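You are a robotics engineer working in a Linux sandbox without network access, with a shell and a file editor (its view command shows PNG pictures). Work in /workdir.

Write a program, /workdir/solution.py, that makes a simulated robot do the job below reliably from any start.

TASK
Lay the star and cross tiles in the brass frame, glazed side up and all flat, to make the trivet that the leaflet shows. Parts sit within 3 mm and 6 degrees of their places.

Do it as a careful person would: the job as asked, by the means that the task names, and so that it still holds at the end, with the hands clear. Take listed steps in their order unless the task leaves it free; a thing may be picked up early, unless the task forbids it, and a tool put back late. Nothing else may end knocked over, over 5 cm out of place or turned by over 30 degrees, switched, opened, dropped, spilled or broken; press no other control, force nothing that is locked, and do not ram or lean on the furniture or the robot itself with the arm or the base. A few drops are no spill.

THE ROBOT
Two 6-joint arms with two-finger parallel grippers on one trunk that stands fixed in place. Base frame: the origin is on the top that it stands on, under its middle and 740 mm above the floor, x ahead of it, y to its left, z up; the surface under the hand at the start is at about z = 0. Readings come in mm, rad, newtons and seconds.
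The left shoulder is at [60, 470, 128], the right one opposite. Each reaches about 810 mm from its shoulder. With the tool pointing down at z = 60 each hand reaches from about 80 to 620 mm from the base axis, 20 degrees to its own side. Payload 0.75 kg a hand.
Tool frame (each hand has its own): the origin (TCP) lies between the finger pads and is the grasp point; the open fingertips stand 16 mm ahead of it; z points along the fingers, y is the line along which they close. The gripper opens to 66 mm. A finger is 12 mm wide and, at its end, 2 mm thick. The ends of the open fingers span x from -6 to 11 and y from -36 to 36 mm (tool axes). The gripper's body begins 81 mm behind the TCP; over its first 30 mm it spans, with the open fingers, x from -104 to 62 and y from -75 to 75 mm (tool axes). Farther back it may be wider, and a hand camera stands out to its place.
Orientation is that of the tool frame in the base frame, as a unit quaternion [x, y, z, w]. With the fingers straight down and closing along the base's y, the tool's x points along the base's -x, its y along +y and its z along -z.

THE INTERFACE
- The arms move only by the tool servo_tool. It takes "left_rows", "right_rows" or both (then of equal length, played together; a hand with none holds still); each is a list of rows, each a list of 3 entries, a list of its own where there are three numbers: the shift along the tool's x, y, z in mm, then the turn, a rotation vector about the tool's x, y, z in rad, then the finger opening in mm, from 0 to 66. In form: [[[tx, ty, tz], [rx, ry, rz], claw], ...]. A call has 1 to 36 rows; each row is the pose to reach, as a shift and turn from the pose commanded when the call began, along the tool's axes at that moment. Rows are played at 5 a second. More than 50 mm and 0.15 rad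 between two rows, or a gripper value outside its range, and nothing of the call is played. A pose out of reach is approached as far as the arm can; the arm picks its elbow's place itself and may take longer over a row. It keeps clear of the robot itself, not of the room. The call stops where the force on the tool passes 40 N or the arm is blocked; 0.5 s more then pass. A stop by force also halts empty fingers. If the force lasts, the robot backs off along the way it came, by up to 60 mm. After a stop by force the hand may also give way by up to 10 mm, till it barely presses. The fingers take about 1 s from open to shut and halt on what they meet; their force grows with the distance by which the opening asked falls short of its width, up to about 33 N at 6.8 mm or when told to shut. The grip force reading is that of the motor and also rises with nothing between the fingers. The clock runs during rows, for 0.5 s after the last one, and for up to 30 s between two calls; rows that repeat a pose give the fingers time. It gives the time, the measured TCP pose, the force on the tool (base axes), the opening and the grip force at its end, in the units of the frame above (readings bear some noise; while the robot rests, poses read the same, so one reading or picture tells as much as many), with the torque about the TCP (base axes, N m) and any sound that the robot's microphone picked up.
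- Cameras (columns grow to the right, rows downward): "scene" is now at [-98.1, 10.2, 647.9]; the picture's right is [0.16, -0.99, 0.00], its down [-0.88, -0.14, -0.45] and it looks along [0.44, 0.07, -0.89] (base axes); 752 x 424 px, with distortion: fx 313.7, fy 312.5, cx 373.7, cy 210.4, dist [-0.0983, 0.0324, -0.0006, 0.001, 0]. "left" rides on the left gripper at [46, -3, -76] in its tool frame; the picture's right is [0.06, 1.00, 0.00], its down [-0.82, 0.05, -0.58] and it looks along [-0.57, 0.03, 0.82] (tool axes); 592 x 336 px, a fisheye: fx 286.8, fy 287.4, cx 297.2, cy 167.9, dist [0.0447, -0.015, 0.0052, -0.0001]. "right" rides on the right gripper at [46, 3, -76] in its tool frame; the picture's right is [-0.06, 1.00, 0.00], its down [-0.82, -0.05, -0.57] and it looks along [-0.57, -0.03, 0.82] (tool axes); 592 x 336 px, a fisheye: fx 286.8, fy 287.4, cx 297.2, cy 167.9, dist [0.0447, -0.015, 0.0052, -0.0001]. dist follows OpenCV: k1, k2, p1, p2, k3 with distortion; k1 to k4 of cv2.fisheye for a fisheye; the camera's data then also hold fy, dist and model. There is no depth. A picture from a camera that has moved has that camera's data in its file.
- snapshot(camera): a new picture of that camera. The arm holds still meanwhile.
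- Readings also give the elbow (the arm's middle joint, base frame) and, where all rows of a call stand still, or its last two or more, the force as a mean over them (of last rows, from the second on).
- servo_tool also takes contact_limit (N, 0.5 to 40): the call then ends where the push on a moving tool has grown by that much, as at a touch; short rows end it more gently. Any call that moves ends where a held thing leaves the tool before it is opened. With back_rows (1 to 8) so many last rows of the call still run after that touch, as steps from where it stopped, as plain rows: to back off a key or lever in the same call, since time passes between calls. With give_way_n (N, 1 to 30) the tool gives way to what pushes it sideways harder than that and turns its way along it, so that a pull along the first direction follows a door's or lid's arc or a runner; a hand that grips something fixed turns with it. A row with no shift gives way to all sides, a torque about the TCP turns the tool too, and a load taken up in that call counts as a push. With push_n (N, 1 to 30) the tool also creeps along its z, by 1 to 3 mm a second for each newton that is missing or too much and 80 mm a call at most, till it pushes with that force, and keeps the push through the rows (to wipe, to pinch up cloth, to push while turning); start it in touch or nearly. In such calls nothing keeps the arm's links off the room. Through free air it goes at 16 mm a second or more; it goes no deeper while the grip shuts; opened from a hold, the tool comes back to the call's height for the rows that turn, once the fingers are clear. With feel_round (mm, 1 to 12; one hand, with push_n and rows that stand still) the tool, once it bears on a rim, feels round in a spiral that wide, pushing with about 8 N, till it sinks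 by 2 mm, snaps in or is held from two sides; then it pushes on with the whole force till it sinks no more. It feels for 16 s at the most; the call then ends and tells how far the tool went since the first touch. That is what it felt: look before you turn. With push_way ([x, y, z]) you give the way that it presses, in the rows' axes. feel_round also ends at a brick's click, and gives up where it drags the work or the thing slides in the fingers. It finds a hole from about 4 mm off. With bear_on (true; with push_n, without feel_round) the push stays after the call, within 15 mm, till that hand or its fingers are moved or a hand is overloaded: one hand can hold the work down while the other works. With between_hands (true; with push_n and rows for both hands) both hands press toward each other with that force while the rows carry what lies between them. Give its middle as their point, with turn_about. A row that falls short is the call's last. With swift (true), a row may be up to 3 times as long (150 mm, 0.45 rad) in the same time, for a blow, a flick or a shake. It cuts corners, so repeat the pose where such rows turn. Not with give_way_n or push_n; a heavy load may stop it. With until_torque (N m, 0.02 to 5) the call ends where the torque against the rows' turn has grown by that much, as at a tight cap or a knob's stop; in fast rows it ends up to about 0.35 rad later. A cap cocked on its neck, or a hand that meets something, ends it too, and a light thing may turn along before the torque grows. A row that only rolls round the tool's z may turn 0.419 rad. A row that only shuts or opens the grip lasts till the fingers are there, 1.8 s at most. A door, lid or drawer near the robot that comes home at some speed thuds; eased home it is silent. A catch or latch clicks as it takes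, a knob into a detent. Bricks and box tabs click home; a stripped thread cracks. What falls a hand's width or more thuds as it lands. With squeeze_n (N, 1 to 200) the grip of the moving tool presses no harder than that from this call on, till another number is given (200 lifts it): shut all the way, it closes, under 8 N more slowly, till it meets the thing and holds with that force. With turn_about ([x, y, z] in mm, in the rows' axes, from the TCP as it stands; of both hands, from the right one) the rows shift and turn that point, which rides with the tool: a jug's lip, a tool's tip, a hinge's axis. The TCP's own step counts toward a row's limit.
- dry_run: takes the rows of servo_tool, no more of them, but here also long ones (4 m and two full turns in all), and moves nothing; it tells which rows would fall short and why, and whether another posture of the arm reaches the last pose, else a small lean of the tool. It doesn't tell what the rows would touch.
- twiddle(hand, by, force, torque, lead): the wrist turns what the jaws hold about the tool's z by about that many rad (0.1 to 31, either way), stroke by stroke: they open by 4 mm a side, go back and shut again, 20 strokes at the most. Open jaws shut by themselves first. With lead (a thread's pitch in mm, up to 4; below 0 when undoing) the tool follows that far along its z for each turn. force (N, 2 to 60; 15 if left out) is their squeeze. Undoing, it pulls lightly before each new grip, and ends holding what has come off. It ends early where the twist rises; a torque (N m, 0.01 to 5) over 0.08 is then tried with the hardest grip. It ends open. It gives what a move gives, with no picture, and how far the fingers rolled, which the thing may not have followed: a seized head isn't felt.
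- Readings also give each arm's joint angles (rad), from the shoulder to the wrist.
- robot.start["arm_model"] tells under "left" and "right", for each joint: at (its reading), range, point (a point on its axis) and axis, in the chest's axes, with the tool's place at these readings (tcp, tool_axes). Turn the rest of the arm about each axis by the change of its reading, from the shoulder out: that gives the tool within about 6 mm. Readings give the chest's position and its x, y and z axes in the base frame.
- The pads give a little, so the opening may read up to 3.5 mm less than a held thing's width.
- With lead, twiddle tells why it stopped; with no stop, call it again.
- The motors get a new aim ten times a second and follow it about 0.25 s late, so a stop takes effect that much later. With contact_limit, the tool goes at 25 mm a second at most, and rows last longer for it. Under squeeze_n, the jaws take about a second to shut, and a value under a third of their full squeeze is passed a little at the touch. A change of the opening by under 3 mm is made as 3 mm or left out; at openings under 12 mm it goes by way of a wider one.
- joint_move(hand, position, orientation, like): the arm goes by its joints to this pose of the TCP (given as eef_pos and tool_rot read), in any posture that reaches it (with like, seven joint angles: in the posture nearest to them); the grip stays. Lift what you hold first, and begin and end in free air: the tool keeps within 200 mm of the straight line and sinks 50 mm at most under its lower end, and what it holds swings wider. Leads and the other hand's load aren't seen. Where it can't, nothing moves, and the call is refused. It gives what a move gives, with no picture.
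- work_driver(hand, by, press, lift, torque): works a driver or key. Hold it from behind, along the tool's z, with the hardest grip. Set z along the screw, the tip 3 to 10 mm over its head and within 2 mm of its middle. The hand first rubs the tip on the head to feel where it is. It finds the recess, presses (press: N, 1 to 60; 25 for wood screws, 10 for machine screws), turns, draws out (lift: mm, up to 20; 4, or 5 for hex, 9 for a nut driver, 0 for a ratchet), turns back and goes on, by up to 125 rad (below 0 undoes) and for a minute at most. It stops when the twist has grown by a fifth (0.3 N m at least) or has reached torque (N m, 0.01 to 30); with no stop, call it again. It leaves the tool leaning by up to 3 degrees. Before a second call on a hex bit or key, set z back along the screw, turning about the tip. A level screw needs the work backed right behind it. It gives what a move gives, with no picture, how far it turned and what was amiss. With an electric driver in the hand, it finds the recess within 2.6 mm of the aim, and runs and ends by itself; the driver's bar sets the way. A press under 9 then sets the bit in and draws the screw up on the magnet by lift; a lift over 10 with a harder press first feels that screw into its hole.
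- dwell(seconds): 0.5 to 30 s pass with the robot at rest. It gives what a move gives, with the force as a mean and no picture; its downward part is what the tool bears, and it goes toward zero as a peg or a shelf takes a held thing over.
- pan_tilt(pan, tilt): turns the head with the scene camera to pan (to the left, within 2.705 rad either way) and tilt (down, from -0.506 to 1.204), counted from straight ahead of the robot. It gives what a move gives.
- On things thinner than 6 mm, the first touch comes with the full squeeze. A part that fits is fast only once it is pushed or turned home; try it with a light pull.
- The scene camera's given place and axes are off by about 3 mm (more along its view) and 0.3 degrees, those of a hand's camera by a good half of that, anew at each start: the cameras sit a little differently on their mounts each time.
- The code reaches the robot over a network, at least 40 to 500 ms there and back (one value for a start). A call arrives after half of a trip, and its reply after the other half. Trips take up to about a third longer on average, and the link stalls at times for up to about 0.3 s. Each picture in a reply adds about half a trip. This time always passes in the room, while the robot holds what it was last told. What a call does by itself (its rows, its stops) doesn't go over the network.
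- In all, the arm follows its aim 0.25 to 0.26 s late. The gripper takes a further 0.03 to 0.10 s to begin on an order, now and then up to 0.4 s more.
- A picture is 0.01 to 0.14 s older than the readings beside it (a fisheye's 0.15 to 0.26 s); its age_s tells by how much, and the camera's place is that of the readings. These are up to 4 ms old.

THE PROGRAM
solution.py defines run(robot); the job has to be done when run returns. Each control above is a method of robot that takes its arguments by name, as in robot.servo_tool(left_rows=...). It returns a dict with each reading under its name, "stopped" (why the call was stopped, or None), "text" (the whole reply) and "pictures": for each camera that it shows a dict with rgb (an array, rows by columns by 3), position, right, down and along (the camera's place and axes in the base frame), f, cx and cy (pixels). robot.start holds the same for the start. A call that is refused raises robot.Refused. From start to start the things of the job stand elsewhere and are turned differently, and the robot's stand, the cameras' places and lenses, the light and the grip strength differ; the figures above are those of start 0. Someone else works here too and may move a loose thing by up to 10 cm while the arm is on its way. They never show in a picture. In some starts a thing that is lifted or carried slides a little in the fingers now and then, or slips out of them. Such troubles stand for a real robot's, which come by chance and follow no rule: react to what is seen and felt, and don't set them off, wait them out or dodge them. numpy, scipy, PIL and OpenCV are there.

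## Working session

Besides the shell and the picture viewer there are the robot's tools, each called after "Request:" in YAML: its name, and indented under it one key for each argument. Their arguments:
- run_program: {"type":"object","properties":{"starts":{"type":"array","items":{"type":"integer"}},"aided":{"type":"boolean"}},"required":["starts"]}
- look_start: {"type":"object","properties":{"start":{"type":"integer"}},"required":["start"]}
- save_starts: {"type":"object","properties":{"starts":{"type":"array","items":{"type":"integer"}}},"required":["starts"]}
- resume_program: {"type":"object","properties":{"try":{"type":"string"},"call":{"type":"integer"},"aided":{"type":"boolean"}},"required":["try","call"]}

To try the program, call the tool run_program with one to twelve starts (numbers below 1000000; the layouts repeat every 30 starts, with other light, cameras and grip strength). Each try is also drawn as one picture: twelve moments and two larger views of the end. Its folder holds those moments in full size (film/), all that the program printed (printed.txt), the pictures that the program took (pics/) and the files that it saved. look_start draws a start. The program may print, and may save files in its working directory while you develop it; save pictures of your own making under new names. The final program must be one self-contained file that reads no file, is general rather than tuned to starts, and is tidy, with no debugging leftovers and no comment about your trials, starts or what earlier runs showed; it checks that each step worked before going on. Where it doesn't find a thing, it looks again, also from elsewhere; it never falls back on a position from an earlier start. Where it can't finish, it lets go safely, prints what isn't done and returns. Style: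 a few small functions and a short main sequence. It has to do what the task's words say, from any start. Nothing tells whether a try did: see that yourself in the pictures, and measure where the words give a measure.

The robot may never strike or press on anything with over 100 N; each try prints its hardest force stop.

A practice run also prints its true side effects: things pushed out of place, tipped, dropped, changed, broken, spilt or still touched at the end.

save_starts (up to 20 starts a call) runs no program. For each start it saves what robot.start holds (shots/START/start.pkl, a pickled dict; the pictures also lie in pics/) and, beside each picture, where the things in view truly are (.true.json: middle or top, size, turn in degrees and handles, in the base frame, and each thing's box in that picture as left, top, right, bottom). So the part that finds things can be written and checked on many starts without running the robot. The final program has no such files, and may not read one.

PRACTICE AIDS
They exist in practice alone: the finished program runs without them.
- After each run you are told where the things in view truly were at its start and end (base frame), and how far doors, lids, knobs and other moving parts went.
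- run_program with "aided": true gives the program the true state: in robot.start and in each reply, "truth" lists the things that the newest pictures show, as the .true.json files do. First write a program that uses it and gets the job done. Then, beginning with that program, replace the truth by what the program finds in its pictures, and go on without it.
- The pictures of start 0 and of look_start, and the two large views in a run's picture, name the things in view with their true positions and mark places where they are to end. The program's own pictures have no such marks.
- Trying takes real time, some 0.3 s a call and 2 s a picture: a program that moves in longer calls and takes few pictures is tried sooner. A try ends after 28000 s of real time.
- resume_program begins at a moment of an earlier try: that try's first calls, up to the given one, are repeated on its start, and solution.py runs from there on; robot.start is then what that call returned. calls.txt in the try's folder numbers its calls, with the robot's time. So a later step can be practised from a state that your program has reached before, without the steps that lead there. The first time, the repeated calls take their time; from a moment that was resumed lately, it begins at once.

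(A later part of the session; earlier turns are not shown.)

View /workdir/runs/033_start1009/film.png

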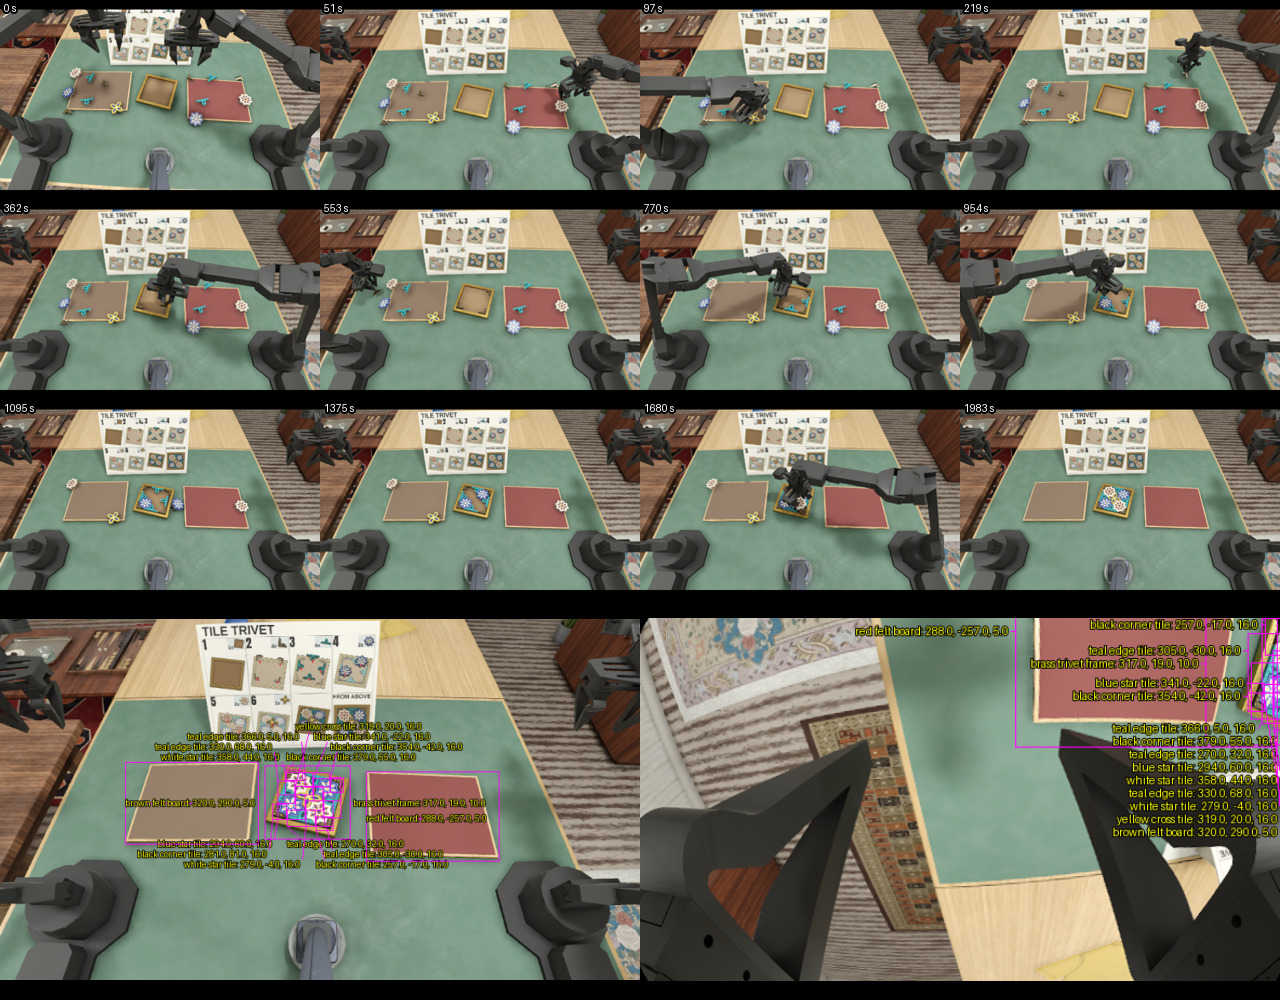

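Request:
run_program:
  starts: [1010,1011,1012,1013,1014,1015,1016,1017,1018,1019]

```text
start 1010: the program ran to its end; ended at 1190 s after 532 calls; force stops 0; side effects: none; picture: runs/034_start1010/film.png
truly, at the start (base frame, mm): brass trivet frame middle [336.0, -37.0, 10.0], turned 179.0 degrees; black corner tile middle [354.0, 357.0, 16.0], turned 145.0 degrees; teal edge tile middle [164.0, 94.0, 7.0], turned 87.0 degrees; blue star tile middle [198.0, 387.0, 13.0], turned 54.0 degrees; black corner tile middle [357.0, -438.0, 0.0], turned -165.0 degrees; teal edge tile middle [272.0, -263.0, 16.0], turned -33.0 degrees; white star tile middle [279.0, 218.0, 16.0], turned 148.0 degrees; black corner tile middle [157.0, 265.0, 7.0], turned 99.0 degrees; teal edge tile middle [373.0, 229.0, 16.0], turned 83.0 degrees; blue star tile middle [374.0, -315.0, 16.0], turned 98.0 degrees; black corner tile middle [256.0, -186.0, 16.0], turned -54.0 degrees; teal edge tile middle [193.0, -251.0, 16.0], turned 113.0 degrees; white star tile middle [276.0, -436.0, 13.0], turned -73.0 degrees; yellow cross tile middle [258.0, 111.0, 16.0], turned -132.0 degrees; brown felt board middle [288.0, 234.0, 5.0], turned -87.0 degrees; trivet leaflet middle [562.0, 11.0, 133.0], turned -97.0 degrees
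truly, at the end (base frame, mm): brass trivet frame middle [336.0, -37.0, 10.0], turned 179.0 degrees; black corner tile middle [386.0, 12.0, 16.0], turned 179.0 degrees; teal edge tile middle [338.0, 13.0, 16.0], turned 179.0 degrees; blue star tile middle [303.0, -4.0, 16.0], turned -135.0 degrees; black corner tile middle [386.0, -87.0, 16.0], turned 88.0 degrees; teal edge tile middle [386.0, -38.0, 16.0], turned 89.0 degrees; white star tile middle [370.0, -6.0, 16.0], turned 134.0 degrees; black corner tile middle [286.0, 14.0, 16.0], turned -91.0 degrees; teal edge tile middle [287.0, -37.0, 16.0], turned -90.0 degrees; blue star tile middle [368.0, -71.0, 16.0], turned 134.0 degrees; black corner tile middle [286.0, -87.0, 16.0], turned -1.0 degrees; teal edge tile middle [335.0, -87.0, 16.0], turned -1.0 degrees; white star tile middle [303.0, -71.0, 16.0], turned 0.0 degrees; yellow cross tile middle [336.0, -38.0, 16.0], turned -91.0 degrees; red felt board middle [301.0, -281.0, 5.0], turned -88.0 degrees; brown felt board middle [288.0, 234.0, 5.0], turned -87.0 degrees
The trivet is laid.

start 1011: the program ran to its end; ended at 1333 s after 499 calls; force stops 0; side effects: none; picture: runs/034_start1011/film.png
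truly, at the start (base frame, mm): brass trivet frame middle [341.0, -31.0, 10.0], turned 102.0 degrees; black corner tile middle [386.0, 391.0, 16.0], turned -137.0 degrees; teal edge tile middle [371.0, 296.0, 16.0], turned 92.0 degrees; blue star tile middle [268.0, 378.0, 16.0], turned -162.0 degrees; black corner tile middle [310.0, -232.0, 16.0], turned -172.0 degrees; teal edge tile middle [394.0, -239.0, 16.0], turned 145.0 degrees; white star tile middle [229.0, 281.0, 16.0], turned -102.0 degrees; black corner tile middle [314.0, 128.0, 16.0], turned -50.0 degrees; teal edge tile middle [413.0, 172.0, 14.0], turned -9.0 degrees; blue star tile middle [253.0, -364.0, 16.0], turned -135.0 degrees; black corner tile middle [341.0, -454.0, 16.0], turned -67.0 degrees; teal edge tile middle [409.0, -345.0, 16.0], turned -55.0 degrees; white star tile middle [232.0, -186.0, 16.0], turned -113.0 degrees; yellow cross tile middle [234.0, 178.0, 16.0], turned 3.0 degrees; trivet leaflet middle [569.0, -81.0, 133.0], turned -91.0 degrees; brown felt board middle [298.0, 265.0, 5.0], turned -91.0 degrees
truly, at the end (base frame, mm): brass trivet frame middle [341.0, -31.0, 10.0], turned 102.0 degrees; black corner tile middle [282.0, 7.0, 16.0], turned -77.0 degrees; teal edge tile middle [292.0, -42.0, 16.0], turned -78.0 degrees; blue star tile middle [301.0, -7.0, 16.0], turned 147.0 degrees; black corner tile middle [303.0, -91.0, 16.0], turned 13.0 degrees; teal edge tile middle [390.0, -20.0, 16.0], turned 103.0 degrees; white star tile middle [367.0, 8.0, 16.0], turned -123.0 degrees; black corner tile middle [379.0, 29.0, 16.0], turned -168.0 degrees; teal edge tile middle [331.0, 18.0, 16.0], turned -167.0 degrees; blue star tile middle [380.0, -55.0, 16.0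], turned -77.0 degrees; black corner tile middle [400.0, -69.0, 16.0], turned 103.0 degrees; teal edge tile middle [352.0, -79.0, 16.0], turned 13.0 degrees; white star tile middle [317.0, -70.0, 16.0], turned -123.0 degrees; yellow cross tile middle [341.0, -31.0, 16.0], turned 13.0 degrees; red felt board middle [295.0, -285.0, 5.0], turned -90.0 degrees; brown felt board middle [298.0, 265.0, 5.0], turned -91.0 degrees
The trivet is laid.

start 1012: the program ran to its end; ended at 1158 s after 557 calls; force stops 0; side effects: none; picture: runs/034_start1012/film.png
truly, at the start (base frame, mm): brass trivet frame middle [240.0, 1.0, 10.0], turned -86.0 degrees; black corner tile middle [428.0, 137.0, 7.0], turned -21.0 degrees; teal edge tile middle [311.0, 182.0, 16.0], turned -55.0 degrees; blue star tile middle [172.0, 349.0, 16.0], turned -107.0 degrees; black corner tile middle [375.0, -139.0, 16.0], turned 39.0 degrees; teal edge tile middle [280.0, -183.0, 16.0], turned -6.0 degrees; white star tile middle [198.0, 192.0, 16.0], turned 152.0 degrees; black corner tile middle [358.0, 65.0, 7.0], turned -4.0 degrees; teal edge tile middle [405.0, 290.0, 9.0], turned -98.0 degrees; blue star tile middle [225.0, -295.0, 16.0], turned -20.0 degrees; black corner tile middle [364.0, -206.0, 16.0], turned 96.0 degrees; teal edge tile middle [396.0, -313.0, 16.0], turned -70.0 degrees; white star tile middle [180.0, -162.0, 15.0], turned -137.0 degrees; yellow cross tile middle [309.0, 322.0, 16.0], turned 177.0 degrees; trivet leaflet middle [556.0, -116.0, 133.0], turned -89.0 degrees; brown felt board middle [276.0, 251.0, 5.0], turned -90.0 degrees
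truly, at the end (base frame, mm): brass trivet frame middle [240.0, 1.0, 10.0], turned -86.0 degrees; black corner tile middle [286.0, 55.0, 16.0], turned -176.0 degrees; teal edge tile middle [289.0, 4.0, 16.0], turned 94.0 degrees; blue star tile middle [204.0, 33.0, 16.0], turned -131.0 degrees; black corner tile middle [193.0, -53.0, 16.0], turned 4.0 degrees; teal edge tile middle [190.0, -3.0, 16.0], turned -86.0 degrees; white star tile middle [270.0, 35.0, 16.0], turned 138.0 degrees; black corner tile middle [292.0, -45.0, 16.0], turned 94.0 degrees; teal edge tile middle [236.0, 50.0, 16.0], turned -177.0 degrees; blue star tile middle [275.0, -30.0, 16.0], turned 4.0 degrees; black corner tile middle [186.0, 48.0, 16.0], turned -87.0 degrees; teal edge tile middle [244.0, -49.0, 16.0], turned 4.0 degrees; white star tile middle [210.0, -35.0, 16.0], turned -176.0 degrees; yellow cross tile middle [240.0, 1.0, 16.0], turned -177.0 degrees; red felt board middle [294.0, -277.0, 5.0], turned -91.0 degrees; brown felt board middle [276.0, 251.0, 5.0], turned -90.0 degrees
The trivet is laid.

start 1013: the program ran to its end; ended at 1114 s after 486 calls; force stops 0; side effects: none; picture: runs/034_start1013/film.png
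truly, at the start (base frame, mm): brass trivet frame middle [230.0, -22.0, 10.0], turned -78.0 degrees; black corner tile middle [307.0, 201.0, 16.0], turned -41.0 degrees; teal edge tile middle [322.0, 306.0, 16.0], turned 165.0 degrees; blue star tile middle [202.0, 374.0, 16.0], turned -2.0 degrees; black corner tile middle [390.0, -417.0, 16.0], turned -167.0 degrees; teal edge tile middle [341.0, -329.0, 16.0], turned -94.0 degrees; white star tile middle [171.0, 241.0, 13.0], turned -118.0 degrees; black corner tile middle [380.0, 214.0, 16.0], turned -156.0 degrees; teal edge tile middle [400.0, 143.0, 16.0], turned 6.0 degrees; blue star tile middle [351.0, -180.0, 16.0], turned -113.0 degrees; black corner tile middle [235.0, -184.0, 16.0], turned -4.0 degrees; teal edge tile middle [421.0, -322.0, 16.0], turned -78.0 degrees; white star tile middle [269.0, -434.0, 13.0], turned -59.0 degrees; yellow cross tile middle [210.0, 132.0, 16.0], turned -110.0 degrees; brown felt board middle [295.0, 245.0, 5.0], turned -90.0 degrees; red felt board middle [315.0, -285.0, 5.0], turned -97.0 degrees
truly, at the end (base frame, mm): brass trivet frame middle [230.0, -22.0, 10.0], turned -78.0 degrees; black corner tile middle [268.0, 38.0, 16.0], turned -168.0 degrees; teal edge tile middle [220.0, 28.0, 16.0], turned -168.0 degrees; blue star tile middle [190.0, 4.0, 16.0], turned -32.0 degrees; black corner tile middle [192.0, -82.0, 16.0], turned 12.0 degrees; teal edge tile middle [181.0, -31.0, 16.0], turned -76.0 degrees; white star tile middle [255.0, 18.0, 16.0], turned -78.0 degrees; black corner tile middle [170.0, 16.0, 16.0], turned -77.0 degrees; teal edge tile middle [279.0, -11.0, 16.0], turned 103.0 degrees; blue star tile middle [270.0, -47.0, 16.0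], turned -77.0 degrees; black corner tile middle [290.0, -60.0, 16.0], turned 101.0 degrees; teal edge tile middle [241.0, -71.0, 16.0], turned 13.0 degrees; white star tile middle [205.0, -61.0, 16.0], turned 13.0 degrees; yellow cross tile middle [229.0, -21.0, 16.0], turned -77.0 degrees; red felt board middle [315.0, -285.0, 5.0], turned -97.0 degrees; brown felt board middle [295.0, 245.0, 5.0], turned -90.0 degrees
Looked again 1 x because the edge tile isn't where it was.
The trivet is laid.

start 1014: the program ran to its end; ended at 1083 s after 449 calls; force stops 0; side effects: none; picture: runs/034_start1014/film.png
truly, at the start (base frame, mm): brass trivet frame middle [244.0, -12.0, 10.0], turned -174.0 degrees; black corner tile middle [317.0, 278.0, 16.0], turned -94.0 degrees; teal edge tile middle [397.0, 249.0, 16.0], turned -90.0 degrees; blue star tile middle [199.0, 330.0, 16.0], turned 130.0 degrees; black corner tile middle [304.0, -148.0, 11.0], turned -39.0 degrees; teal edge tile middle [418.0, -253.0, 16.0], turned -2.0 degrees; white star tile middle [231.0, 236.0, 16.0], turned -80.0 degrees; black corner tile middle [378.0, 335.0, 16.0], turned 145.0 degrees; teal edge tile middle [385.0, 98.0, 14.0], turned 113.0 degrees; blue star tile middle [275.0, -242.0, 16.0], turned 71.0 degrees; black corner tile middle [317.0, -325.0, 16.0], turned -142.0 degrees; teal edge tile middle [397.0, -403.0, 16.0], turned 71.0 degrees; white star tile middle [270.0, -412.0, 16.0], turned 133.0 degrees; yellow cross tile middle [219.0, 127.0, 16.0], turned -178.0 degrees; brown felt board middle [283.0, 239.0, 5.0], turned -87.0 degrees; red felt board middle [311.0, -291.0, 5.0], turned -93.0 degrees
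truly, at the end (base frame, mm): brass trivet frame middle [244.0, -12.0, 10.0], turned -174.0 degrees; black corner tile middle [189.0, 32.0, 16.0], turned -84.0 degrees; teal edge tile middle [240.0, 37.0, 16.0], turned -174.0 degrees; blue star tile middle [208.0, 17.0, 16.0], turned 96.0 degrees; black corner tile middle [200.0, -67.0, 16.0], turned 5.0 degrees; teal edge tile middle [195.0, -17.0, 16.0], turned -84.0 degrees; white star tile middle [275.0, 25.0, 16.0], turned -84.0 degrees; black corner tile middle [289.0, 43.0, 16.0], turned -174.0 degrees; teal edge tile middle [294.0, -8.0, 16.0], turned 97.0 degrees; blue star tile middle [282.0, -41.0, 16.0], turned 97.0 degrees; black corner tile middle [300.0, -57.0, 16.0], turned 96.0 degrees; teal edge tile middle [248.0, -62.0, 16.0], turned 6.0 degrees; white star tile middle [214.0, -49.0, 16.0], turned -174.0 degrees; yellow cross tile middle [243.0, -12.0, 16.0], turned -174.0 degrees; red felt board middle [311.0, -291.0, 5.0], turned -93.0 degrees; brown felt board middle [283.0, 239.0, 5.0], turned -87.0 degrees
The trivet is laid.

start 1015: the program ran to its end; ended at 1358 s after 565 calls; force stops 0; side effects: none; picture: runs/034_start1015/film.png
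truly, at the start (base frame, mm): brass trivet frame middle [197.0, -70.0, 10.0], turned -95.0 degrees; black corner tile middle [266.0, 174.0, 16.0], turned -174.0 degrees; teal edge tile middle [302.0, 295.0, 16.0], turned 83.0 degrees; blue star tile middle [123.0, 290.0, 14.0], turned -75.0 degrees; black corner tile middle [214.0, -273.0, 16.0], turned 155.0 degrees; teal edge tile middle [332.0, -399.0, 16.0], turned -180.0 degrees; white star tile middle [193.0, 195.0, 16.0], turned -83.0 degrees; black corner tile middle [344.0, 151.0, 16.0], turned -154.0 degrees; teal edge tile middle [346.0, 74.0, 16.0], turned 79.0 degrees; blue star tile middle [193.0, -357.0, 16.0], turned 56.0 degrees; black corner tile middle [125.0, -258.0, 0.0], turned 97.0 degrees; teal edge tile middle [313.0, -483.0, 16.0], turned 14.0 degrees; white star tile middle [302.0, -233.0, 16.0], turned 71.0 degrees; yellow cross tile middle [217.0, 70.0, 16.0], turned 169.0 degrees; brown felt board middle [245.0, 195.0, 5.0], turned -90.0 degrees; red felt board middle [268.0, -354.0, 5.0], turned -82.0 degrees
truly, at the end (base frame, mm): brass trivet frame middle [197.0, -70.0, 10.0], turned -95.0 degrees; black corner tile middle [151.0, -15.0, 16.0], turned -96.0 degrees; teal edge tile middle [201.0, -19.0, 16.0], turned 175.0 degrees; blue star tile middle [167.0, -33.0, 16.0], turned -50.0 degrees; black corner tile middle [142.0, -114.0, 16.0], turned -5.0 degrees; teal edge tile middle [247.0, -75.0, 16.0], turned 85.0 degrees; white star tile middle [232.0, -40.0, 16.0], turned -95.0 degrees; black corner tile middle [252.0, -25.0, 16.0], turned 175.0 degrees; teal edge tile middle [148.0, -64.0, 16.0], turned -95.0 degrees; blue star tile middle [227.0, -105.0, 16.0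], turned 85.0 degrees; black corner tile middle [242.0, -123.0, 16.0], turned 84.0 degrees; teal edge tile middle [191.0, -118.0, 16.0], turned -5.0 degrees; white star tile middle [160.0, -99.0, 16.0], turned 85.0 degrees; yellow cross tile middle [195.0, -69.0, 16.0], turned 175.0 degrees; red felt board middle [268.0, -354.0, 5.0], turned -82.0 degrees; brass weight of 500 g middle [150.0, 700.0, 39.0], turned 90.0 degrees
Looked again 1 x because the edge tile isn't where it was.
The trivet is laid.

start 1016: the program ran to its end; ended at 2045 s after 922 calls; force stops 0; side effects: none; picture: runs/034_start1016/film.png
truly, at the start (base frame, mm): brass trivet frame middle [250.0, 46.0, 10.0], turned 90.0 degrees; black corner tile middle [193.0, 264.0, 16.0], turned -143.0 degrees; teal edge tile middle [357.0, 329.0, 16.0], turned 0.0 degrees; blue star tile middle [245.0, 437.0, 14.0], turned 160.0 degrees; black corner tile middle [409.0, -75.0, 1.0], turned -22.0 degrees; teal edge tile middle [240.0, -151.0, 16.0], turned -71.0 degrees; white star tile middle [211.0, 338.0, 16.0], turned 82.0 degrees; black corner tile middle [424.0, 259.0, 12.0], turned 22.0 degrees; teal edge tile middle [341.0, 252.0, 16.0], turned 103.0 degrees; blue star tile middle [325.0, -248.0, 16.0], turned 1.0 degrees; black corner tile middle [400.0, -232.0, 16.0], turned -71.0 degrees; teal edge tile middle [378.0, -318.0, 16.0], turned -154.0 degrees; white star tile middle [239.0, -385.0, 15.0], turned -118.0 degrees; yellow cross tile middle [175.0, 186.0, 13.0], turned 18.0 degrees; brown felt board middle [302.0, 289.0, 5.0], turned -90.0 degrees; trivet leaflet middle [583.0, 81.0, 133.0], turned -90.0 degrees
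truly, at the end (base frame, mm): brass trivet frame middle [250.0, 46.0, 10.0], turned 90.0 degrees; black corner tile middle [300.0, 96.0, 16.0], turned -179.0 degrees; teal edge tile middle [250.0, 96.0, 16.0], turned -180.0 degrees; blue star tile middle [217.0, 79.0, 16.0], turned 90.0 degrees; black corner tile middle [299.0, -5.0, 16.0], turned 91.0 degrees; teal edge tile middle [250.0, -4.0, 16.0], turned 1.0 degrees; white star tile middle [282.0, 80.0, 16.0], turned 45.0 degrees; black corner tile middle [201.0, 95.0, 16.0], turned -90.0 degrees; teal edge tile middle [299.0, 47.0, 16.0], turned 90.0 degrees; blue star tile middle [282.0, 13.0, 16.0], turned 45.0 degrees; black corner tile middle [200.0, -5.0, 16.0], turned 1.0 degrees; teal edge tile middle [200.0, 47.0, 16.0], turned -90.0 degrees; white star tile middle [216.0, 12.0, 16.0], turned -44.0 degrees; yellow cross tile middle [250.0, 46.0, 16.0], turned 90.0 degrees; brown felt board middle [302.0, 289.0, 5.0], turned -90.0 degrees; red felt board middle [299.0, -234.0, 5.0], turned -86.0 degrees
Looked again 5 x because the hand doesn't come to rest where it should.
The trivet is laid.

start 1017: the program ran to its end; ended at 3931 s after 1851 calls; force stops 0; side effects: none; picture: runs/034_start1017/film.png
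truly, at the start (base frame, mm): brass trivet frame middle [645.0, -21.0, 10.0], turned -19.0 degrees; black corner tile middle [446.0, -232.0, 13.0], turned -8.0 degrees; teal edge tile middle [506.0, -306.0, 16.0], turned 159.0 degrees; blue star tile middle [644.0, -444.0, 16.0], turned -92.0 degrees; black corner tile middle [543.0, 179.0, 16.0], turned -98.0 degrees; teal edge tile middle [423.0, 264.0, 16.0], turned -75.0 degrees; white star tile middle [433.0, -411.0, 16.0], turned -131.0 degrees; black corner tile middle [429.0, -303.0, 0.0], turned 80.0 degrees; teal edge tile middle [495.0, -165.0, 16.0], turned 65.0 degrees; blue star tile middle [633.0, 138.0, 16.0], turned 155.0 degrees; black corner tile middle [416.0, 188.0, 16.0], turned -119.0 degrees; teal edge tile middle [619.0, 239.0, 16.0], turned 154.0 degrees; white star tile middle [607.0, 332.0, 16.0], turned 111.0 degrees; yellow cross tile middle [674.0, -342.0, 13.0], turned -73.0 degrees; trivet leaflet middle [268.0, 20.0, 133.0], turned 91.0 degrees; brown felt board middle [553.0, -306.0, 5.0], turned 82.0 degrees
truly, at the end (base frame, mm): brass trivet frame middle [468.0, 12.0, 10.0], turned -3.0 degrees; black corner tile middle [416.0, -35.0, 16.0], turned -2.0 degrees; teal edge tile middle [465.0, -37.0, 16.0], turned -3.0 degrees; blue star tile middle [500.0, -21.0, 16.0], turned 87.0 degrees; black corner tile middle [419.0, 65.0, 16.0], turned -93.0 degrees; teal edge tile middle [418.0, 15.0, 16.0], turned -92.0 degrees; white star tile middle [433.0, -19.0, 16.0], turned 133.0 degrees; black corner tile middle [516.0, -41.0, 16.0], turned 87.0 degrees; teal edge tile middle [518.0, 10.0, 16.0], turned 87.0 degrees; blue star tile middle [436.0, 48.0, 16.0], turned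 -93.0 degrees; black corner tile middle [521.0, 59.0, 16.0], turned 177.0 degrees; teal edge tile middle [469.0, 63.0, 16.0], turned 177.0 degrees; white star tile middle [501.0, 44.0, 16.0], turned 88.0 degrees; yellow cross tile middle [467.0, 13.0, 16.0], turned -2.0 degrees; brown felt board middle [553.0, -306.0, 5.0], turned 82.0 degrees; red felt board middle [555.0, 236.0, 5.0], turned 90.0 degrees
Looked again 3 x because the hand doesn't come to rest where it should.
The trivet is laid.

start 1018: the program ran to its end; ended at 1434 s after 627 calls; force stops 0; side effects: none; picture: runs/034_start1018/film.png
truly, at the start (base frame, mm): brass trivet frame middle [289.0, -72.0, 10.0], turned -88.0 degrees; black corner tile middle [283.0, 172.0, 16.0], turned -97.0 degrees; teal edge tile middle [329.0, 275.0, 16.0], turned -30.0 degrees; blue star tile middle [195.0, 327.0, 16.0], turned -136.0 degrees; black corner tile middle [418.0, -295.0, 12.0], turned -98.0 degrees; teal edge tile middle [185.0, -236.0, 16.0], turned 12.0 degrees; white star tile middle [214.0, 201.0, 16.0], turned -100.0 degrees; black corner tile middle [347.0, 148.0, 16.0], turned 120.0 degrees; teal edge tile middle [390.0, 59.0, 16.0], turned -154.0 degrees; blue star tile middle [270.0, -206.0, 16.0], turned 2.0 degrees; black corner tile middle [426.0, -438.0, 7.0], turned -96.0 degrees; teal edge tile middle [333.0, -485.0, 14.0], turned 76.0 degrees; white star tile middle [239.0, -343.0, 16.0], turned 116.0 degrees; yellow cross tile middle [205.0, 76.0, 16.0], turned -143.0 degrees; trivet leaflet middle [572.0, -95.0, 133.0], turned -92.0 degrees; red felt board middle [295.0, -335.0, 5.0], turned -90.0 degrees
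truly, at the end (base frame, mm): brass trivet frame middle [289.0, -72.0, 10.0], turned -88.0 degrees; black corner tile middle [337.0, -22.0, 16.0], turned -178.0 degrees; teal edge tile middle [288.0, -23.0, 16.0], turned -180.0 degrees; blue star tile middle [255.0, -39.0, 16.0], turned -179.0 degrees; black corner tile middle [240.0, -124.0, 16.0], turned 0.0 degrees; teal edge tile middle [289.0, -123.0, 16.0], turned 2.0 degrees; white star tile middle [321.0, -39.0, 16.0], turned -134.0 degrees; black corner tile middle [238.0, -23.0, 16.0], turned -89.0 degrees; teal edge tile middle [239.0, -74.0, 16.0], turned -89.0 degrees; blue star tile middle [321.0, -106.0, 16.0], turned 2.0 degrees; black corner tile middle [341.0, -122.0, 16.0], turned 92.0 degrees; teal edge tile middle [339.0, -71.0, 16.0], turned 91.0 degrees; white star tile middle [256.0, -107.0, 16.0], turned 136.0 degrees; yellow cross tile middle [288.0, -72.0, 16.0], turned -89.0 degrees; red felt board middle [297.0, -337.0, 5.0], turned -89.0 degrees; brass weight of 500 g middle [200.0, 700.0, 39.0], turned 90.0 degrees
Looked again 1 x because the left arm didn't get there: stopped in row 21 (left hand): the held thing left the tool; the commanded pose is now the measured one.
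The trivet is laid.

start 1019: the program ran to its end; ended at 1562 s after 739 calls; force stops 0; side effects: none; picture: runs/034_start1019/film.png
truly, at the start (base frame, mm): brass trivet frame middle [295.0, -16.0, 10.0], turned 10.0 degrees; black corner tile middle [333.0, 400.0, 16.0], turned -50.0 degrees; teal edge tile middle [376.0, 305.0, 16.0], turned 83.0 degrees; blue star tile middle [234.0, 384.0, 14.0], turned -105.0 degrees; black corner tile middle [308.0, -151.0, 16.0], turned 166.0 degrees; teal edge tile middle [347.0, -316.0, 16.0], turned 166.0 degrees; white star tile middle [221.0, 280.0, 16.0], turned -137.0 degrees; black corner tile middle [321.0, 219.0, 16.0], turned -107.0 degrees; teal edge tile middle [416.0, 163.0, 11.0], turned -115.0 degrees; blue star tile middle [402.0, -165.0, 16.0], turned 83.0 degrees; black corner tile middle [417.0, -399.0, 16.0], turned 89.0 degrees; teal edge tile middle [267.0, -303.0, 16.0], turned 2.0 degrees; white star tile middle [241.0, -410.0, 16.0], turned -175.0 degrees; yellow cross tile middle [275.0, 138.0, 16.0], turned -89.0 degrees; red felt board middle [291.0, -280.0, 5.0], turned -93.0 degrees; brown felt board middle [292.0, 234.0, 5.0], turned -90.0 degrees
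truly, at the end (base frame, mm): brass trivet frame middle [294.0, -17.0, 10.0], turned 10.0 degrees; black corner tile middle [236.0, 23.0, 16.0], turned -79.0 degrees; teal edge tile middle [285.0, 33.0, 16.0], turned -169.0 degrees; blue star tile middle [256.0, 10.0, 16.0], turned -170.0 degrees; black corner tile middle [353.0, -57.0, 16.0], turned 101.0 degrees; teal edge tile middle [302.0, -66.0, 16.0], turned 11.0 degrees; white star tile middle [320.0, 22.0, 16.0], turned -125.0 degrees; black corner tile middle [333.0, 42.0, 16.0], turned -169.0 degrees; teal edge tile middle [342.0, -7.0, 16.0], turned 99.0 degrees; blue star tile middle [332.0, -43.0, 16.0], turned 56.0 degrees; black corner tile middle [253.0, -76.0, 16.0], turned 10.0 degrees; teal edge tile middle [245.0, -25.0, 16.0], turned -80.0 degrees; white star tile middle [267.0, -56.0, 16.0], turned -124.0 degrees; yellow cross tile middle [294.0, -16.0, 16.0], turned -80.0 degrees; red felt board middle [291.0, -280.0, 5.0], turned -93.0 degrees; brown felt board middle [292.0, 234.0, 5.0], turned -90.0 degrees
The trivet is laid.
```

```bash
cd /workdir && md5sum solution.py final_033.py && python3 chk.py <<'E'
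1010: 336 -37 179 | 386 12 16 179; 338 13 16 179; 303 -4 16 -135; 386 -87 16 88; 386 -38 16 89; 370 -6 16 134; 286 14 16 -91; 287 -37 16 -90; 368 -71 16 134; 286 -87 16 -1; 335 -87 16 -1; 303 -71 16 0; 336 -38 16 -91
1011: 341 -31 102 | 282 7 16 -77; 292 -42 16 -78; 301 -7 16 147; 303 -91 16 13; 390 -20 16 103; 367 8 16 -123; 379 29 16 -168; 331 18 16 -167; 380 -55 16 -77; 400 -69 16 103; 352 -79 16 13; 317 -70 16 -123; 341 -31 16 13
1012: 240 1 -86 | 286 55 16 -176; 289 4 16 94; 204 33 16 -131; 193 -53 16 4; 190 -3 16 -86; 270 35 16 138; 292 -45 16 94; 236 50 16 -177; 275 -30 16 4; 186 48 16 -87; 244 -49 16 4; 210 -35 16 -176; 240 1 16 -177
1013: 230 -22 -78 | 268 38 16 -168; 220 28 16 -168; 190 4 16 -32; 192 -82 16 12; 181 -31 16 -76; 255 18 16 -78; 170 16 16 -77; 279 -11 16 103; 270 -47 16 -77; 290 -60 16 101; 241 -71 16 13; 205 -61 16 13; 229 -21 16 -77
1014: 244 -12 -174 | 189 32 16 -84; 240 37 16 -174; 208 17 16 96; 200 -67 16 5; 195 -17 16 -84; 275 25 16 -84; 289 43 16 -174; 294 -8 16 97; 282 -41 16 97; 300 -57 16 96; 248 -62 16 6; 214 -49 16 -174; 243 -12 16 -174
1015: 197 -70 -95 | 151 -15 16 -96; 201 -19 16 175; 167 -33 16 -50; 142 -114 16 -5; 247 -75 16 85; 232 -40 16 -95; 252 -25 16 175; 148 -64 16 -95; 227 -105 16 85; 242 -123 16 84; 191 -118 16 -5; 160 -99 16 85; 195 -69 16 175
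1016: 250 46 90 | 300 96 16 -179; 250 96 16 -180; 217 79 16 90; 299 -5 16 91; 250 -4 16 1; 282 80 16 45; 201 95 16 -90; 299 47 16 90; 282 13 16 45; 200 -5 16 1; 200 47 16 -90; 216 12 16 -44; 250 46 16 90
1017: 468 12 -3 | 416 -35 16 -2; 465 -37 16 -3; 500 -21 16 87; 419 65 16 -93; 418 15 16 -92; 433 -19 16 133; 516 -41 16 87; 518 10 16 87; 436 48 16 -93; 521 59 16 177; 469 63 16 177; 501 44 16 88; 467 13 16 -2
1018: 289 -72 -88 | 337 -22 16 -178; 288 -23 16 -180; 255 -39 16 -179; 240 -124 16 0; 289 -123 16 2; 321 -39 16 -134; 238 -23 16 -89; 239 -74 16 -89; 321 -106 16 2; 341 -122 16 92; 339 -71 16 91; 256 -107 16 136; 288 -72 16 -89
1019: 294 -17 10 | 236 23 16 -79; 285 33 16 -169; 256 10 16 -170; 353 -57 16 101; 302 -66 16 11; 320 22 16 -125; 333 42 16 -169; 342 -7 16 99; 332 -43 16 56; 253 -76 16 10; 245 -25 16 -80; 267 -56 16 -124; 294 -16 16 -80
E
ls runs/034_start1012/film | tail -4
```

```text
70c323726c7703ae4ea6d1dbf450e1e7  solution.py
70c323726c7703ae4ea6d1dbf450e1e7  final_033.py
1010 OK max off 1.7 mm, max turn 1 deg, z 16..16
1011 OK max off 1.7 mm, max turn 1 deg, z 16..16
1012 OK max off 1.6 mm, max turn 1 deg, z 16..16
1013 OK max off 1.5 mm, max turn 2 deg, z 16..16
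1014 OK max off 1.8 mm, max turn 1 deg, z 16..16
1015 OK max off 2.2 mm, max turn 1 deg, z 16..16
1016 OK max off 1.4 mm, max turn 1 deg, z 16..16
1017 OK max off 2.2 mm, max turn 1 deg, z 16..16
1018 BAD max off 3.0 mm, max turn 2 deg, z 16..16
1019 OK max off 1.9 mm, max turn 1 deg, z 16..16
08_701s.png
09_871s.png
10_1024s.png
11_1158s.png
```

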